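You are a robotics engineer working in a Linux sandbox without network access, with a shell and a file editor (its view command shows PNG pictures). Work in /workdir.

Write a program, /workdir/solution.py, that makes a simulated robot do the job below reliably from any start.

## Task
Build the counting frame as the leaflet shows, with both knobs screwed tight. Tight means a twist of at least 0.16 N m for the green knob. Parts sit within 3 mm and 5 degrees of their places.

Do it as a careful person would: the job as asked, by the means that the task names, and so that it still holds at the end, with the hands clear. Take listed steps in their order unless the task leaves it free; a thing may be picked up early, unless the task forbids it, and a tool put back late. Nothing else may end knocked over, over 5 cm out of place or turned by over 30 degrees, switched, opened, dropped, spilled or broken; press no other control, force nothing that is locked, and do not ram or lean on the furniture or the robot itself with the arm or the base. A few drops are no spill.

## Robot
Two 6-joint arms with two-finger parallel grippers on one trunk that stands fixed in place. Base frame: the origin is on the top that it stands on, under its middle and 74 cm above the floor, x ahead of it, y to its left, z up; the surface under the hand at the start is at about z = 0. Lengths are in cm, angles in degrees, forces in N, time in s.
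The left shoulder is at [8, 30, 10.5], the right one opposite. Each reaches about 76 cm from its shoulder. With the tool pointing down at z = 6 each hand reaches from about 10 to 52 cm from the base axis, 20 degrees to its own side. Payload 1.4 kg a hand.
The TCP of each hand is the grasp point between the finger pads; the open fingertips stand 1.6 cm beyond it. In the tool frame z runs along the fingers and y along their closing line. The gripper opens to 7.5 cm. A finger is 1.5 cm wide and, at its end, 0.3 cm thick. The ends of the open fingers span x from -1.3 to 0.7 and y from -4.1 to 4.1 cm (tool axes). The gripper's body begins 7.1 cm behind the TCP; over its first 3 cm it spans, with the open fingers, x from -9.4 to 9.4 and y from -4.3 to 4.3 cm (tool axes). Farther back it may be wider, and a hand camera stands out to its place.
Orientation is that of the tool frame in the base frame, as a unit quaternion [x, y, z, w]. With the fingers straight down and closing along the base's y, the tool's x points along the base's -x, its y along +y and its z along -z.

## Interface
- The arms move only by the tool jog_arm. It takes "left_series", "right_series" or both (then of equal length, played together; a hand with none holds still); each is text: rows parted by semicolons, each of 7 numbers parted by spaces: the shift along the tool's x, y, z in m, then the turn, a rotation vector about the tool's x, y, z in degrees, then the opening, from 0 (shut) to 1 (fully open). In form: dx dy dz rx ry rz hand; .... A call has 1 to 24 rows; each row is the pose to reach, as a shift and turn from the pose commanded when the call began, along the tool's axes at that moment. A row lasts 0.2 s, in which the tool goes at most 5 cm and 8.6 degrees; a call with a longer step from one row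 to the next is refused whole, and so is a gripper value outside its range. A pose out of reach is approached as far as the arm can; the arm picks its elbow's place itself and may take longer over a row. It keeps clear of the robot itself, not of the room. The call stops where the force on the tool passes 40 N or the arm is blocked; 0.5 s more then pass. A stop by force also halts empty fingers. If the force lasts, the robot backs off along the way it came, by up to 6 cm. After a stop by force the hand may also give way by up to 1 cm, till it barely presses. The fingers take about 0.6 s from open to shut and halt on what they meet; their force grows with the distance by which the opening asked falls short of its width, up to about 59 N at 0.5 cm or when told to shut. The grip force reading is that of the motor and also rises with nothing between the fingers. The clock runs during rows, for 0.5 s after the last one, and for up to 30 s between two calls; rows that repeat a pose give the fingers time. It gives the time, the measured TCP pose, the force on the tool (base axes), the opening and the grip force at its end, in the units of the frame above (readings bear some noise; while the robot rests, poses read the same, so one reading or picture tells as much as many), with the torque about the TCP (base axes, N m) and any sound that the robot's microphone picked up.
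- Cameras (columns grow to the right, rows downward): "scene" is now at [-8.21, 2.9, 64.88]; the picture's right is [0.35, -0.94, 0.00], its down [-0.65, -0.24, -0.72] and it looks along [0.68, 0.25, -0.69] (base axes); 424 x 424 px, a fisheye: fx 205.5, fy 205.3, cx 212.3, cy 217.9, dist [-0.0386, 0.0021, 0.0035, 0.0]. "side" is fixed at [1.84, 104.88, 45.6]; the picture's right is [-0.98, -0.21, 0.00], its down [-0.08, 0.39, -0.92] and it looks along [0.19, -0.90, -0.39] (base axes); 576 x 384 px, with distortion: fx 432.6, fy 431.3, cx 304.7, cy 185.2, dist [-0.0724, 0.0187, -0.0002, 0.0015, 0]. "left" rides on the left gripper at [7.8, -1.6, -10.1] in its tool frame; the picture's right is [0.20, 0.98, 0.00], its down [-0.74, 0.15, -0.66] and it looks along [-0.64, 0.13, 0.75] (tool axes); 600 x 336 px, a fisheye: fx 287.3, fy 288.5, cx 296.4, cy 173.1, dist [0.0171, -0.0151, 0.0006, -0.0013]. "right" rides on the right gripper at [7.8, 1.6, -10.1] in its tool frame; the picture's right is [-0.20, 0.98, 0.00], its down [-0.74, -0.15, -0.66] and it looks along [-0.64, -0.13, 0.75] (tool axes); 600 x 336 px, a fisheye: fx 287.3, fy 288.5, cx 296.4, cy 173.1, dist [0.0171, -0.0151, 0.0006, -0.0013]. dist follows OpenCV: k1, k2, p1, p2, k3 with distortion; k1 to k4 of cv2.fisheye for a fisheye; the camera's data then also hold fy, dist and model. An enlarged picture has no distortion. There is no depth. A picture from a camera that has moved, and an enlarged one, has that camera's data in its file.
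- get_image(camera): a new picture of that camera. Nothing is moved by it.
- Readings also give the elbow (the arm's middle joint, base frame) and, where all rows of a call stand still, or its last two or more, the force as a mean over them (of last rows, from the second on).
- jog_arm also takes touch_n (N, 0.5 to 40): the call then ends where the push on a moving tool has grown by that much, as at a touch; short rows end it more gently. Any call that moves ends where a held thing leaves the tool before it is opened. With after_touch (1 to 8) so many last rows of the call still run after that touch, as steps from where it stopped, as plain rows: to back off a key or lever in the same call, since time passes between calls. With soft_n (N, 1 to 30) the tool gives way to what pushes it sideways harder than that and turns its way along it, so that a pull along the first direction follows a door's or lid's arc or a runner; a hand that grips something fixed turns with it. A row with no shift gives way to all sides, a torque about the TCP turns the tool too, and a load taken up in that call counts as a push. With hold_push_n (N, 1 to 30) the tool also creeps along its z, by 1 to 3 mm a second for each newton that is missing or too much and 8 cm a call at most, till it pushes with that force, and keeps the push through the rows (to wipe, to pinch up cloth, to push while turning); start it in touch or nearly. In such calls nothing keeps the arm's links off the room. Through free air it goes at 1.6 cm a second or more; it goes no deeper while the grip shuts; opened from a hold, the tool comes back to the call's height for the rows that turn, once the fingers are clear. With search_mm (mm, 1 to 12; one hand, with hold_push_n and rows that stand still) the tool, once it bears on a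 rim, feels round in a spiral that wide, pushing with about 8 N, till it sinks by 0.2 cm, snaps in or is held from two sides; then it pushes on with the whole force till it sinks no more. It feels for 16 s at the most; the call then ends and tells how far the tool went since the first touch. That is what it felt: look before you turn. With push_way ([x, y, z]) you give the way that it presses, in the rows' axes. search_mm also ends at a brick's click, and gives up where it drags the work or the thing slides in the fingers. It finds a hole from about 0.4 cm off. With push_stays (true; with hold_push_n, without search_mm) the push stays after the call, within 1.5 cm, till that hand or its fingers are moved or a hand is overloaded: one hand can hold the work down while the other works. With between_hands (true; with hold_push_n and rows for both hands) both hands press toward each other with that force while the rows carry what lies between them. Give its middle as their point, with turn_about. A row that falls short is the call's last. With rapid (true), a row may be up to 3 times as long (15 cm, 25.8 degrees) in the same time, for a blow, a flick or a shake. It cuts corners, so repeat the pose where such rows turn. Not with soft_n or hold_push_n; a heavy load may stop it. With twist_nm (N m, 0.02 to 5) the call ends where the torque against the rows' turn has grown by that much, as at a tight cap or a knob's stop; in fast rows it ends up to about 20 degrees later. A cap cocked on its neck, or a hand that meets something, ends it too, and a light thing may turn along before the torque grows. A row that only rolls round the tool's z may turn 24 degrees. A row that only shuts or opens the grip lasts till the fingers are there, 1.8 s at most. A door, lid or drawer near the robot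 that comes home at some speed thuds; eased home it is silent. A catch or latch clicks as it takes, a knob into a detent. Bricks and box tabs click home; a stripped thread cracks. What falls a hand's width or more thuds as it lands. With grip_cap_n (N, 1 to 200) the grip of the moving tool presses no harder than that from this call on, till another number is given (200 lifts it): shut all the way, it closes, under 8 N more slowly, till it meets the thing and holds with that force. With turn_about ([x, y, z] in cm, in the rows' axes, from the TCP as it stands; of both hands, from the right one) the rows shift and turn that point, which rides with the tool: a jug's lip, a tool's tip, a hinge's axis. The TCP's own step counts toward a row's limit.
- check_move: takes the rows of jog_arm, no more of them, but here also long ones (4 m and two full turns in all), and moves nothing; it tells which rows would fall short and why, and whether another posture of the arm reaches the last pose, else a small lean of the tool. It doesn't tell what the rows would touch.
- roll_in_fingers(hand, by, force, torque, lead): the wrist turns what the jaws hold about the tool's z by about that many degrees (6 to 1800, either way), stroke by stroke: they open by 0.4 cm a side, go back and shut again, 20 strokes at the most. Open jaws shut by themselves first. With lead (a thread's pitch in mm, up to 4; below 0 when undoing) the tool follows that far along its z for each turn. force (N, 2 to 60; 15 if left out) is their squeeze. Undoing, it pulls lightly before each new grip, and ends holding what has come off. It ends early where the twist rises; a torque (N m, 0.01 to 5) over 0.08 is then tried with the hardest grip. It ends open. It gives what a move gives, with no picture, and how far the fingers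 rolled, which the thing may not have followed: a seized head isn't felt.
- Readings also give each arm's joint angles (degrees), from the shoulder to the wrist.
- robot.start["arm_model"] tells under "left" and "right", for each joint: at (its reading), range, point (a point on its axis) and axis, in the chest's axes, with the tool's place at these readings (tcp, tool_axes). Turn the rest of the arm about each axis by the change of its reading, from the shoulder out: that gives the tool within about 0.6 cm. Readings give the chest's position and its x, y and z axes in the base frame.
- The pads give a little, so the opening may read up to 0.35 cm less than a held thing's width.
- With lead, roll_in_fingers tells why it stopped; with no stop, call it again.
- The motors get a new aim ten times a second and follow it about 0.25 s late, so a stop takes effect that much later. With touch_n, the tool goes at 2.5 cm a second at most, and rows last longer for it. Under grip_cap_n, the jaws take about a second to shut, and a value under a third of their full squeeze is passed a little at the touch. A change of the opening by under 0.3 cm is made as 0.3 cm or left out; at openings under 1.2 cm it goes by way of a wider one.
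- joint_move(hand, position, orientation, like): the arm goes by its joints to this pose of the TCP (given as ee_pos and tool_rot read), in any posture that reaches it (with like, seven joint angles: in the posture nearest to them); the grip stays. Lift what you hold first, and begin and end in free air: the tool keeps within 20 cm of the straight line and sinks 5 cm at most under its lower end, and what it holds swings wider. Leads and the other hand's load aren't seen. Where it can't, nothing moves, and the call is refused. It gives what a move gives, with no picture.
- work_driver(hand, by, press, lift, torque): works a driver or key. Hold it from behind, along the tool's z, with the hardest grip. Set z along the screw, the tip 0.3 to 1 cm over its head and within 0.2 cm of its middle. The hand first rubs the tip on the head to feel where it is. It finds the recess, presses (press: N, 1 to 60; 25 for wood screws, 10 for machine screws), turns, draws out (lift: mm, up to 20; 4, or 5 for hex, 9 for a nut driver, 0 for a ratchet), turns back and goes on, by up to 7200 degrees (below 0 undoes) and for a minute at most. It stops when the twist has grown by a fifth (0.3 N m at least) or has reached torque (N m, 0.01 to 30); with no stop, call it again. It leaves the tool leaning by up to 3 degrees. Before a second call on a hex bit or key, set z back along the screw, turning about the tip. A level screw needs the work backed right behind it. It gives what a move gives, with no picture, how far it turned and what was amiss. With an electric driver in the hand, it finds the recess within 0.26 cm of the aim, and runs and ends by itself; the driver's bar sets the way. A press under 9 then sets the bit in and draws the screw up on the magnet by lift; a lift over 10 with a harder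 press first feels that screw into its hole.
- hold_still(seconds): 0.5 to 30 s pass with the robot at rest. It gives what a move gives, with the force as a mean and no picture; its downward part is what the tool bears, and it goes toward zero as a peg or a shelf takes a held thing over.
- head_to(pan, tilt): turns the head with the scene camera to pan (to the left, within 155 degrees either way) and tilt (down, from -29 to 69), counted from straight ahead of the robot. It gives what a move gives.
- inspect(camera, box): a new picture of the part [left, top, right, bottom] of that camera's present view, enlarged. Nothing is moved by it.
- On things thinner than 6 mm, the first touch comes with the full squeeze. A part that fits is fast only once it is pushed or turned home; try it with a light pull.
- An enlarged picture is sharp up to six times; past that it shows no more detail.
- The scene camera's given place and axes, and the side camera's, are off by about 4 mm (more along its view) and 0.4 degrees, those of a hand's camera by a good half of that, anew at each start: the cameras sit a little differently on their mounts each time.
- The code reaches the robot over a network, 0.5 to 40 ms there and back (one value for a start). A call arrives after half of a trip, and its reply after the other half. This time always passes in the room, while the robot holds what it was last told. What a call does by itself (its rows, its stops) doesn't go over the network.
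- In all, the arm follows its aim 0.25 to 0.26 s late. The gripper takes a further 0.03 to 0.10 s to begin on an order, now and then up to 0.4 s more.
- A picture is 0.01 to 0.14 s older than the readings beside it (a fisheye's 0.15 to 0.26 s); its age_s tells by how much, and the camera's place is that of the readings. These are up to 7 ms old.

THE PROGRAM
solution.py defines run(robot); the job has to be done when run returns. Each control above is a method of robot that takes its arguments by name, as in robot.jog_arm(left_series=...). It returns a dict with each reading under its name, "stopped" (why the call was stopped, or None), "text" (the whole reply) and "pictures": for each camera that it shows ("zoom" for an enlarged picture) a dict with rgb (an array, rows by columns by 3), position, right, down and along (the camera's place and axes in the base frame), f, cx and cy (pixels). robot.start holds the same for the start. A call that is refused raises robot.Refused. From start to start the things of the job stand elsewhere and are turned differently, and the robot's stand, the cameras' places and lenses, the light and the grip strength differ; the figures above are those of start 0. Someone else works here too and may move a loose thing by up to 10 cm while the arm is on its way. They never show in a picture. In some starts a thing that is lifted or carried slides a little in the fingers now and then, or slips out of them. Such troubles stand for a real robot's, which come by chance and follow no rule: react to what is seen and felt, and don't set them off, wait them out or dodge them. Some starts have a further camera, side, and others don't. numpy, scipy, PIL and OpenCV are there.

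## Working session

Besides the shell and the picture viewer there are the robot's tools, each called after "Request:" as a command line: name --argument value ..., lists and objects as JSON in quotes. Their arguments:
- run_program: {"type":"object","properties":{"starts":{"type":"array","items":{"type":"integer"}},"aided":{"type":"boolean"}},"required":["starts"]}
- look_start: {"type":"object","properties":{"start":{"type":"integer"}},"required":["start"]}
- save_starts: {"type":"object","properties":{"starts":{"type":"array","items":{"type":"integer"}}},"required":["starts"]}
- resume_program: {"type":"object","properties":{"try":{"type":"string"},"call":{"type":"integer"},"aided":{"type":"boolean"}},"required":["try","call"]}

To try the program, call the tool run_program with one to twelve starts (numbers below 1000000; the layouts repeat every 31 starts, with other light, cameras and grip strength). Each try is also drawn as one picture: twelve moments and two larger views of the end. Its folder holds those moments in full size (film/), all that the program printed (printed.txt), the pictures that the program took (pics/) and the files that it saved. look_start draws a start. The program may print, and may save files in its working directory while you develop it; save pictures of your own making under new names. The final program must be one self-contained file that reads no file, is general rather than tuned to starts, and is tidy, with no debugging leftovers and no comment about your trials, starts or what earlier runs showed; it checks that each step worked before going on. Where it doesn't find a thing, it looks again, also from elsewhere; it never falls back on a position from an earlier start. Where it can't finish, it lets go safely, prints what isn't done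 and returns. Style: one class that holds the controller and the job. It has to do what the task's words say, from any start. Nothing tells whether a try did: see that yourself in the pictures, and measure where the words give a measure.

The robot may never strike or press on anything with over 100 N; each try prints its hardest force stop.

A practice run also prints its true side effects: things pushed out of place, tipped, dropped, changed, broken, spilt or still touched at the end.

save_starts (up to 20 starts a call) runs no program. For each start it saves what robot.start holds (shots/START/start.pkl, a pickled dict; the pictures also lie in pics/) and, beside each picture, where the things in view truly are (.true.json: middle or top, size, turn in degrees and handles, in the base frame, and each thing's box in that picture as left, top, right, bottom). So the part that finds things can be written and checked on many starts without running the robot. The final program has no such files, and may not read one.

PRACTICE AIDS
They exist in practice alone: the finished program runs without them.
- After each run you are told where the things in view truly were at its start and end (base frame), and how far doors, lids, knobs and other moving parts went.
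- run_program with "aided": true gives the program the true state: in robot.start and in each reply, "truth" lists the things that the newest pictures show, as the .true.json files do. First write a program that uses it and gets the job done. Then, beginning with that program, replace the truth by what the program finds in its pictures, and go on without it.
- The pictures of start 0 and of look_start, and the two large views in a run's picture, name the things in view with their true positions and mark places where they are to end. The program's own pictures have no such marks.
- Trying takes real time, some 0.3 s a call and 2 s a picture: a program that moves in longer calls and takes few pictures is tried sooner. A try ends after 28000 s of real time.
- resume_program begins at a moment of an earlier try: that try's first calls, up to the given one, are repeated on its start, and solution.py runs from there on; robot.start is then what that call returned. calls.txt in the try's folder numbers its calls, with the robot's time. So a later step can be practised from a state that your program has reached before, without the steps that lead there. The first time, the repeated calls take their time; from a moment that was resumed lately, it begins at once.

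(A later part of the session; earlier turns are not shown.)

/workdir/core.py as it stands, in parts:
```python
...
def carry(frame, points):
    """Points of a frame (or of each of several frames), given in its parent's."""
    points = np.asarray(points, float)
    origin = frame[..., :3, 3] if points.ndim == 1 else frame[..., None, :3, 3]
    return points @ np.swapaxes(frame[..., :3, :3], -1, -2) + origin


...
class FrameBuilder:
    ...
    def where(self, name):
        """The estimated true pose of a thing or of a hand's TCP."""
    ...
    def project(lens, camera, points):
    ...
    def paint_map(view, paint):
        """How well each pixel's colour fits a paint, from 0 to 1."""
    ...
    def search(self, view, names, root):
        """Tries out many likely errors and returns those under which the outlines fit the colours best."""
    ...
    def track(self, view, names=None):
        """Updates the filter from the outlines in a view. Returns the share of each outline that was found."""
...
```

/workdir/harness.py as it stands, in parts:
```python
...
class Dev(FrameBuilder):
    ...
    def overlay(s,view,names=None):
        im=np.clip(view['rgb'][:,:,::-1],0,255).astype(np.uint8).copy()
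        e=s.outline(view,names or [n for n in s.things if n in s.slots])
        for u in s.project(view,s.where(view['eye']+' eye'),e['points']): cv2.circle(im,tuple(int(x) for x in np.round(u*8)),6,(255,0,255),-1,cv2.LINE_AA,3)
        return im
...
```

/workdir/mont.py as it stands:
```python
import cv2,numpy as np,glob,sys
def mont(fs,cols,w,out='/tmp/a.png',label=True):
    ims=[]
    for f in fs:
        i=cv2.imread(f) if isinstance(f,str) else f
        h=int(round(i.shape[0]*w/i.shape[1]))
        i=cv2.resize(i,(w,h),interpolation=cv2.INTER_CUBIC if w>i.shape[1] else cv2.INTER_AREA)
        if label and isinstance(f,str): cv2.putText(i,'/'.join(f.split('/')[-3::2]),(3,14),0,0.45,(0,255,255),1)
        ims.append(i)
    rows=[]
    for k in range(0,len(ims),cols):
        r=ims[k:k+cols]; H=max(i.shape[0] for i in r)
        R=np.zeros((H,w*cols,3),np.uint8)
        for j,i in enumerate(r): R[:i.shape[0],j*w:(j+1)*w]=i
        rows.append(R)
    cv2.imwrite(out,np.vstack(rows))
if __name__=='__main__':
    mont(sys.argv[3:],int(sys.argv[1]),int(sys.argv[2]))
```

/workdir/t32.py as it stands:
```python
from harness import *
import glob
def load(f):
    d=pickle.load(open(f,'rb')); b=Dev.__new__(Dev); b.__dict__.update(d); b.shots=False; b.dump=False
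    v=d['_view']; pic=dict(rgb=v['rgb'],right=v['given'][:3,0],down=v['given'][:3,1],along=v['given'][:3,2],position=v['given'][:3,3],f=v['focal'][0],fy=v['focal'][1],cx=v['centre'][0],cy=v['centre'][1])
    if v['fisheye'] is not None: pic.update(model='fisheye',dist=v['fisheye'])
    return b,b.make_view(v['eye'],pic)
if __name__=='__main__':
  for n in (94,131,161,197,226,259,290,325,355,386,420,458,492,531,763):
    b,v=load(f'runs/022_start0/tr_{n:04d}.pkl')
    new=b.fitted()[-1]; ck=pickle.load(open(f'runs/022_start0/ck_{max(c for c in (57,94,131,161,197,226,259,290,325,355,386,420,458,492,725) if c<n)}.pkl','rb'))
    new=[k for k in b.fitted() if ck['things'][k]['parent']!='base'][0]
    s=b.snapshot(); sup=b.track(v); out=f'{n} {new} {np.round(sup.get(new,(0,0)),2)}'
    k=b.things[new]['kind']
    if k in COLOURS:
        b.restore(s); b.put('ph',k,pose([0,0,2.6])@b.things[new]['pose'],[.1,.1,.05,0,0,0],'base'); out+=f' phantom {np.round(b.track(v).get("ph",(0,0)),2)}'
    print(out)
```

View /tmp/a.png

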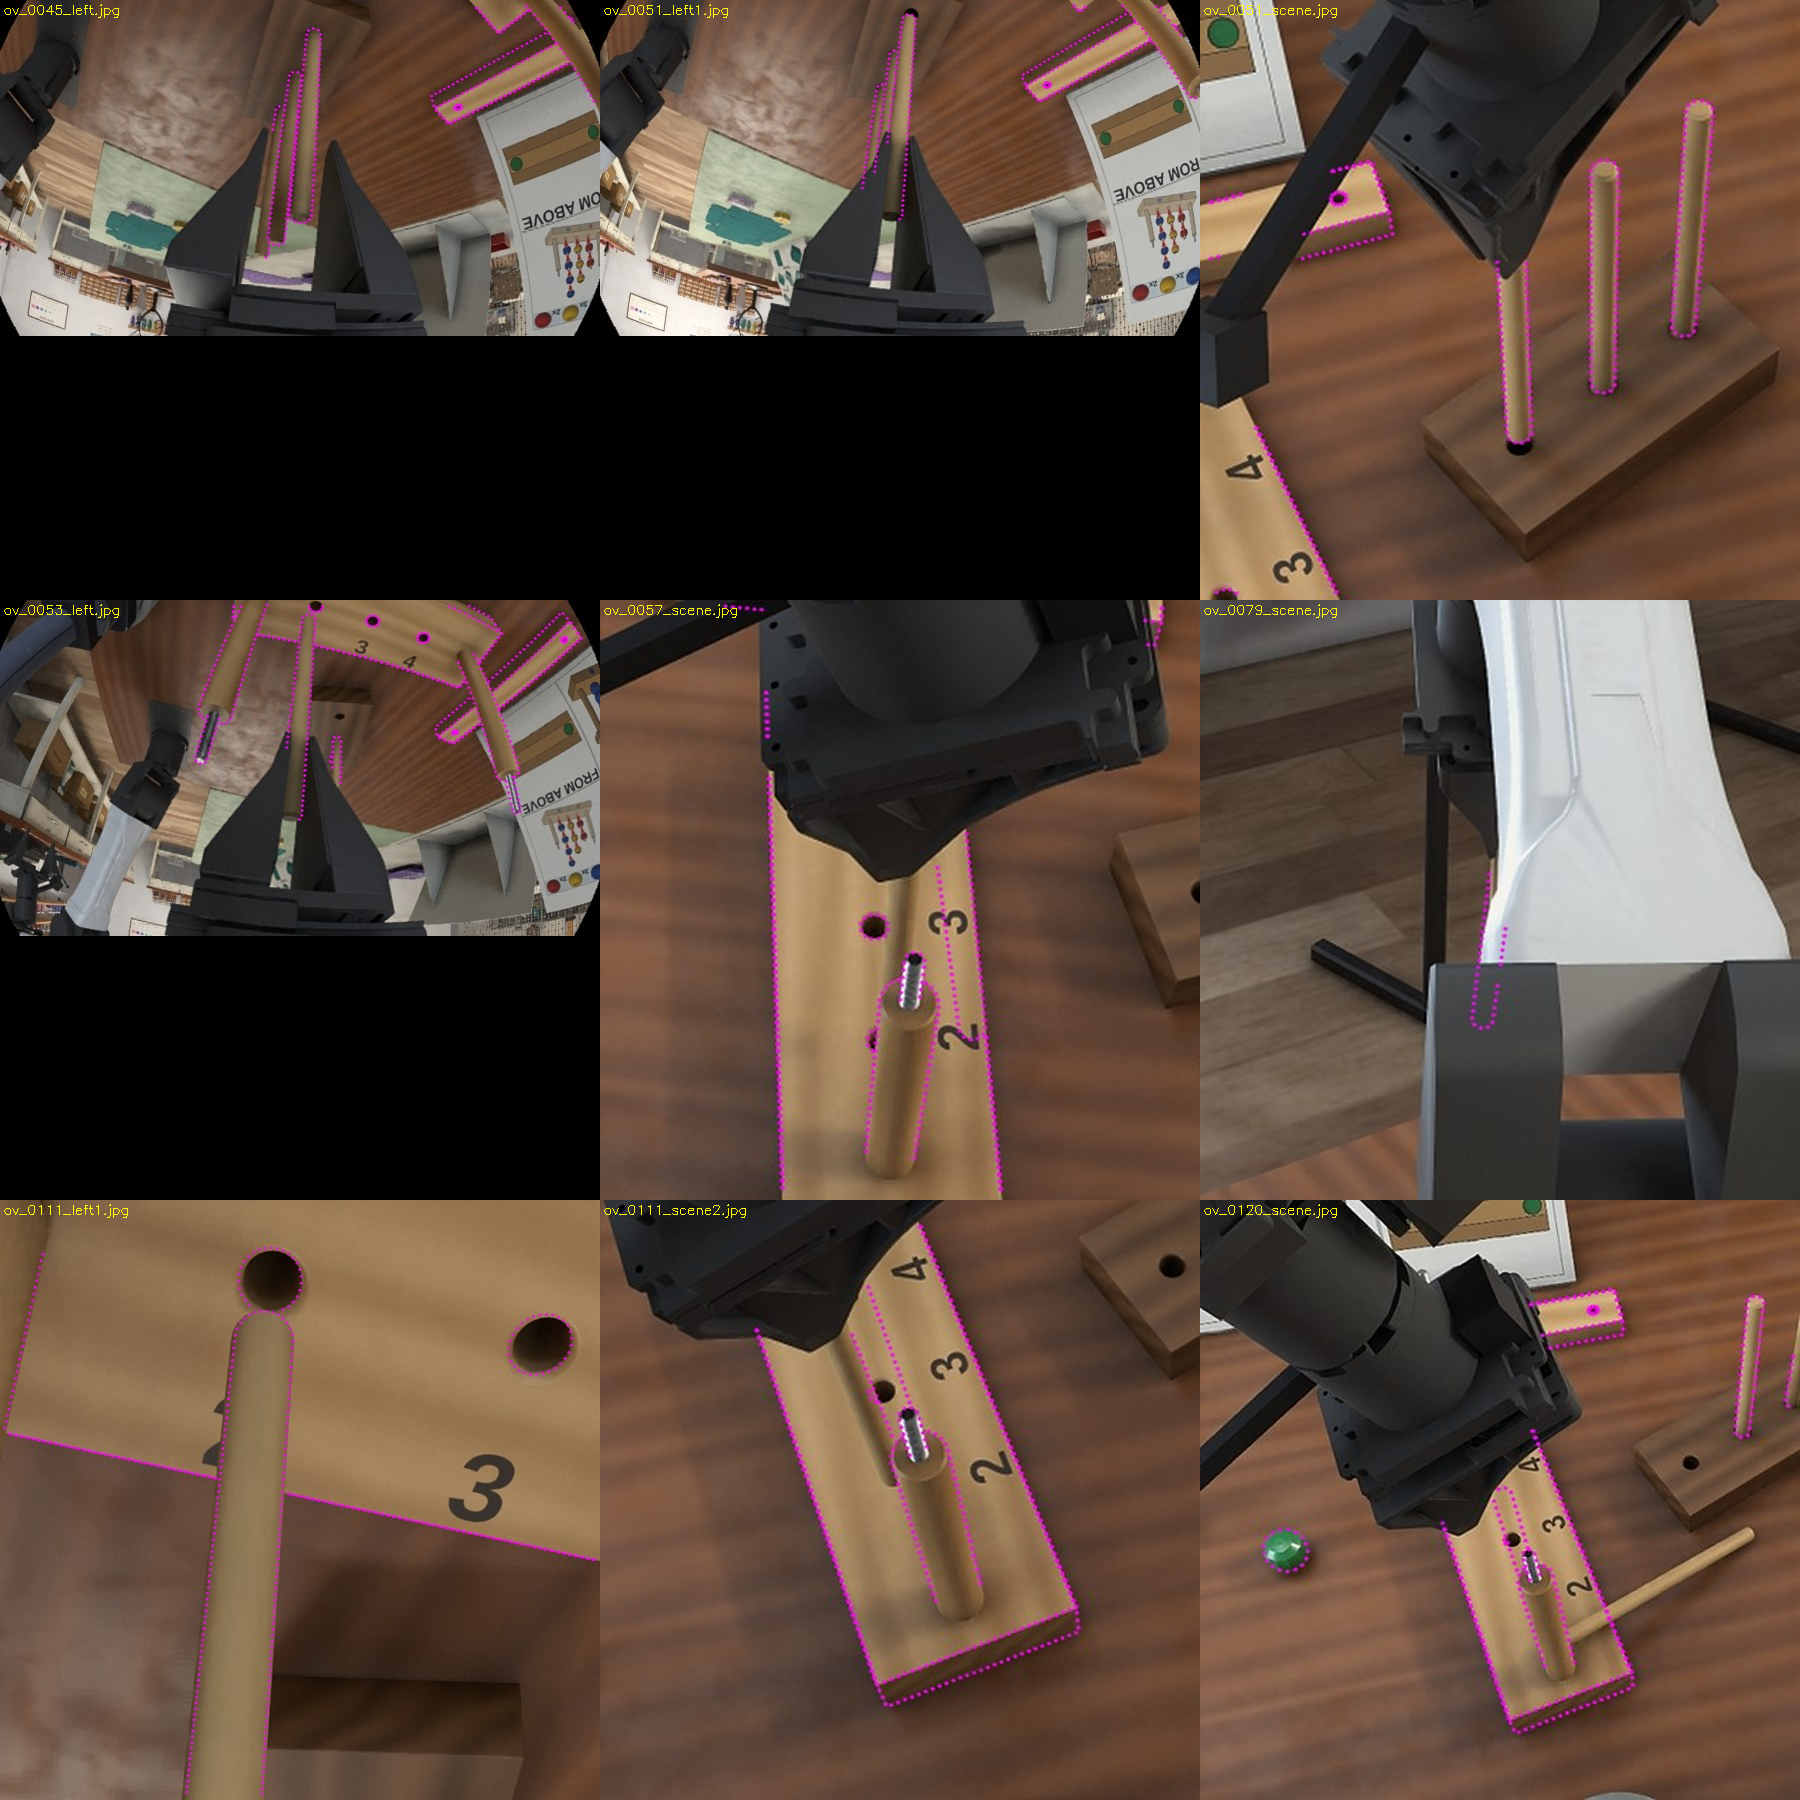

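```bash
cd /workdir; cat > t63.py <<'E'
from t32 import *
from mont import mont
ims=[]
for run in sorted(glob.glob('runs/040_*')):
    L=open(run+'/log.txt').read()
    import re
    m=re.search(r'APPROACH (\w+) (rod \d).*?\[(\d+)\] at rod',L,re.S); h=m[1]; n=int(m[3])+1
    out=run[5:]+' '+h
    for k in (1 if h=='left' else 4,n):
        b,v=load(f'{run}/tr_{k:04d}.pkl'); names=[h+' finger+',h+' finger-']
        if k==n:
            im=b.overlay(v,names+[m[2]]); ims.append(im[60:260,200:400])
        e0=b.where(h+' eye'); s=b.slots[h+' eye']; sd=np.sqrt(b.cov[s,s])
        p0=b.project(v,e0,carry(b.where(h),SEAT)[None])[0]
        sup=b.track(v,names); p1=b.project(v,b.where(h+' eye'),carry(b.where(h),SEAT)[None])[0]
        out+=f' | {k} shift px {p1-p0} sup '+' '.join(f'{x[0]:.2f}/{x[1]}' for x in sup.values())
    print(out)
mont(ims,4,400)
E
python3 t63.py
```

```text
040_start16 right | 4 shift px [ 0.3  -0.64] sup 0.86/27 0.64/27 | 83 shift px [-0.1  0.1] sup 0.67/15 0.67/26
040_start18 left | 1 shift px [7.91 4.86] sup 0.41/24 0.49/24 | 45 shift px [-0.46  0.78] sup 0.02/14 0.24/24
040_start2 right | 4 shift px [0.12 7.07] sup 0.38/27 0.68/26 | 47 shift px [-0.05  0.38] sup 0.69/15 0.70/26
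040_start20 right | 4 shift px [-1.42 -3.38] sup 0.83/24 0.71/25 | 48 shift px [-0.28 -0.42] sup 0.71/14 0.85/25
040_start21 right | 4 shift px [ 0.28 -6.19] sup 0.49/24 0.72/25 | 42 shift px [ 0.04 -0.02] sup 0.08/14 0.63/16
040_start22 left | 1 shift px [-3.65  1.22] sup 0.63/24 0.66/24 | 45 shift px [-0.01 -0.24] sup 0.76/14 0.66/25
040_start23 left | 1 shift px [-1.1  -4.15] sup 0.87/26 0.72/26 | 49 shift px [ 0.02 -0.16] sup 0.74/14 0.51/26
040_start25 right | 4 shift px [-1.12  0.1 ] sup 0.61/25 0.75/26 | 43 shift px [0.   0.03] sup 0.37/15 0.87/26
040_start26 right | 4 shift px [ 2.46 -2.54] sup 0.58/25 0.67/25 | 47 shift px [-0.05 -0.41] sup 0.80/14 0.70/25
040_start27 right | 4 shift px [-2.24 -7.79] sup 0.86/24 0.68/25 | 83 shift px [-0.05 -0.37] sup 0.78/13 0.83/25
040_start29 right | 4 shift px [-1.53 -2.99] sup 0.70/26 0.76/27 | 46 shift px [ 0.06 -0.03] sup 0.62/15 0.73/26
040_start30 right | 4 shift px [-6.   -6.67] sup 0.29/24 0.71/25 | 47 shift px [-0.28 -0.78] sup 0.58/13 0.80/25
```

View /tmp/a.png

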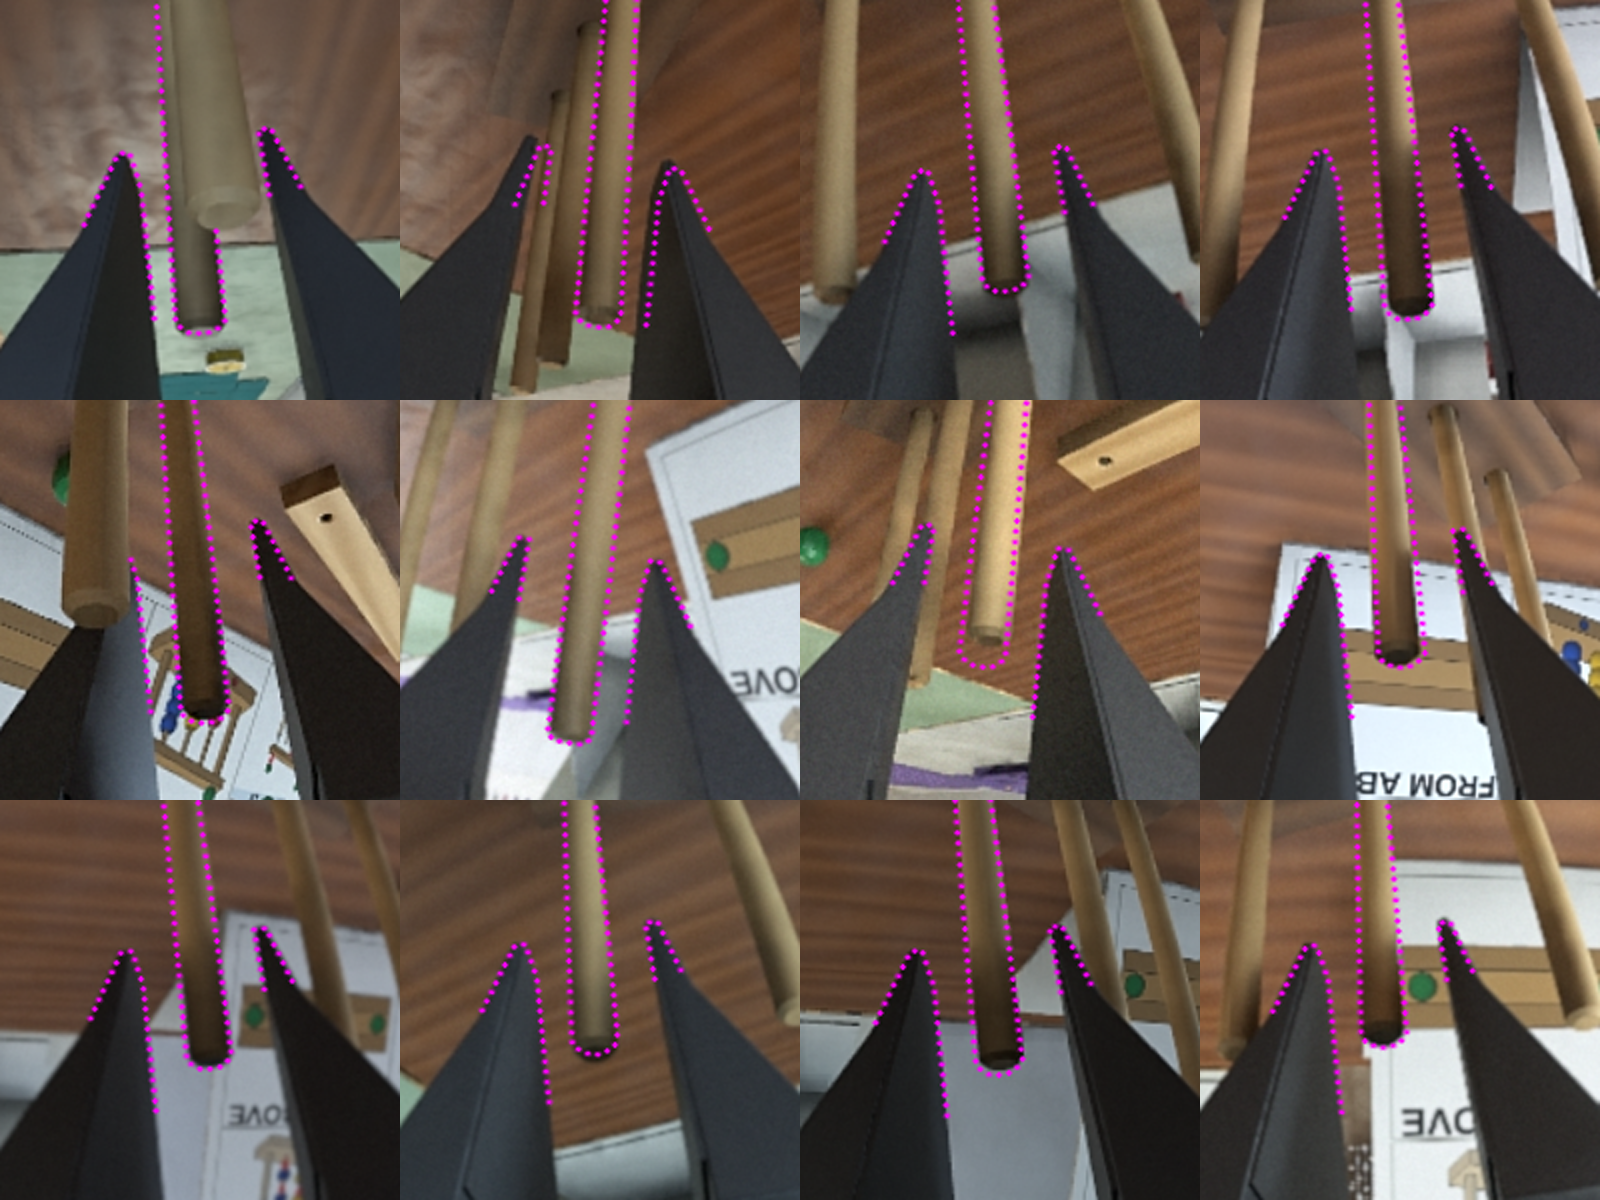

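```bash
cd /workdir; cat > t64.py <<'E'
from t32 import *
from mont import mont
ims=[]
for run,k,h in (('040_start18',1,'left'),('040_start30',4,'right')):
    b,v=load(f'runs/{run}/tr_{k:04d}.pkl'); names=[h+' finger+',h+' finger-']
    ims.append(b.overlay(v,names)[80:280,130:470]); b.track(v,names); ims.append(b.overlay(v,names)[80:280,130:470])
    ims.append(np.dstack([(255*b.paint_map(v,'dark')).astype(np.uint8)]*3)[80:280,130:470])
mont(ims,3,640)
E
python3 t64.py; ls shots | wc -l
```

```text
30
```

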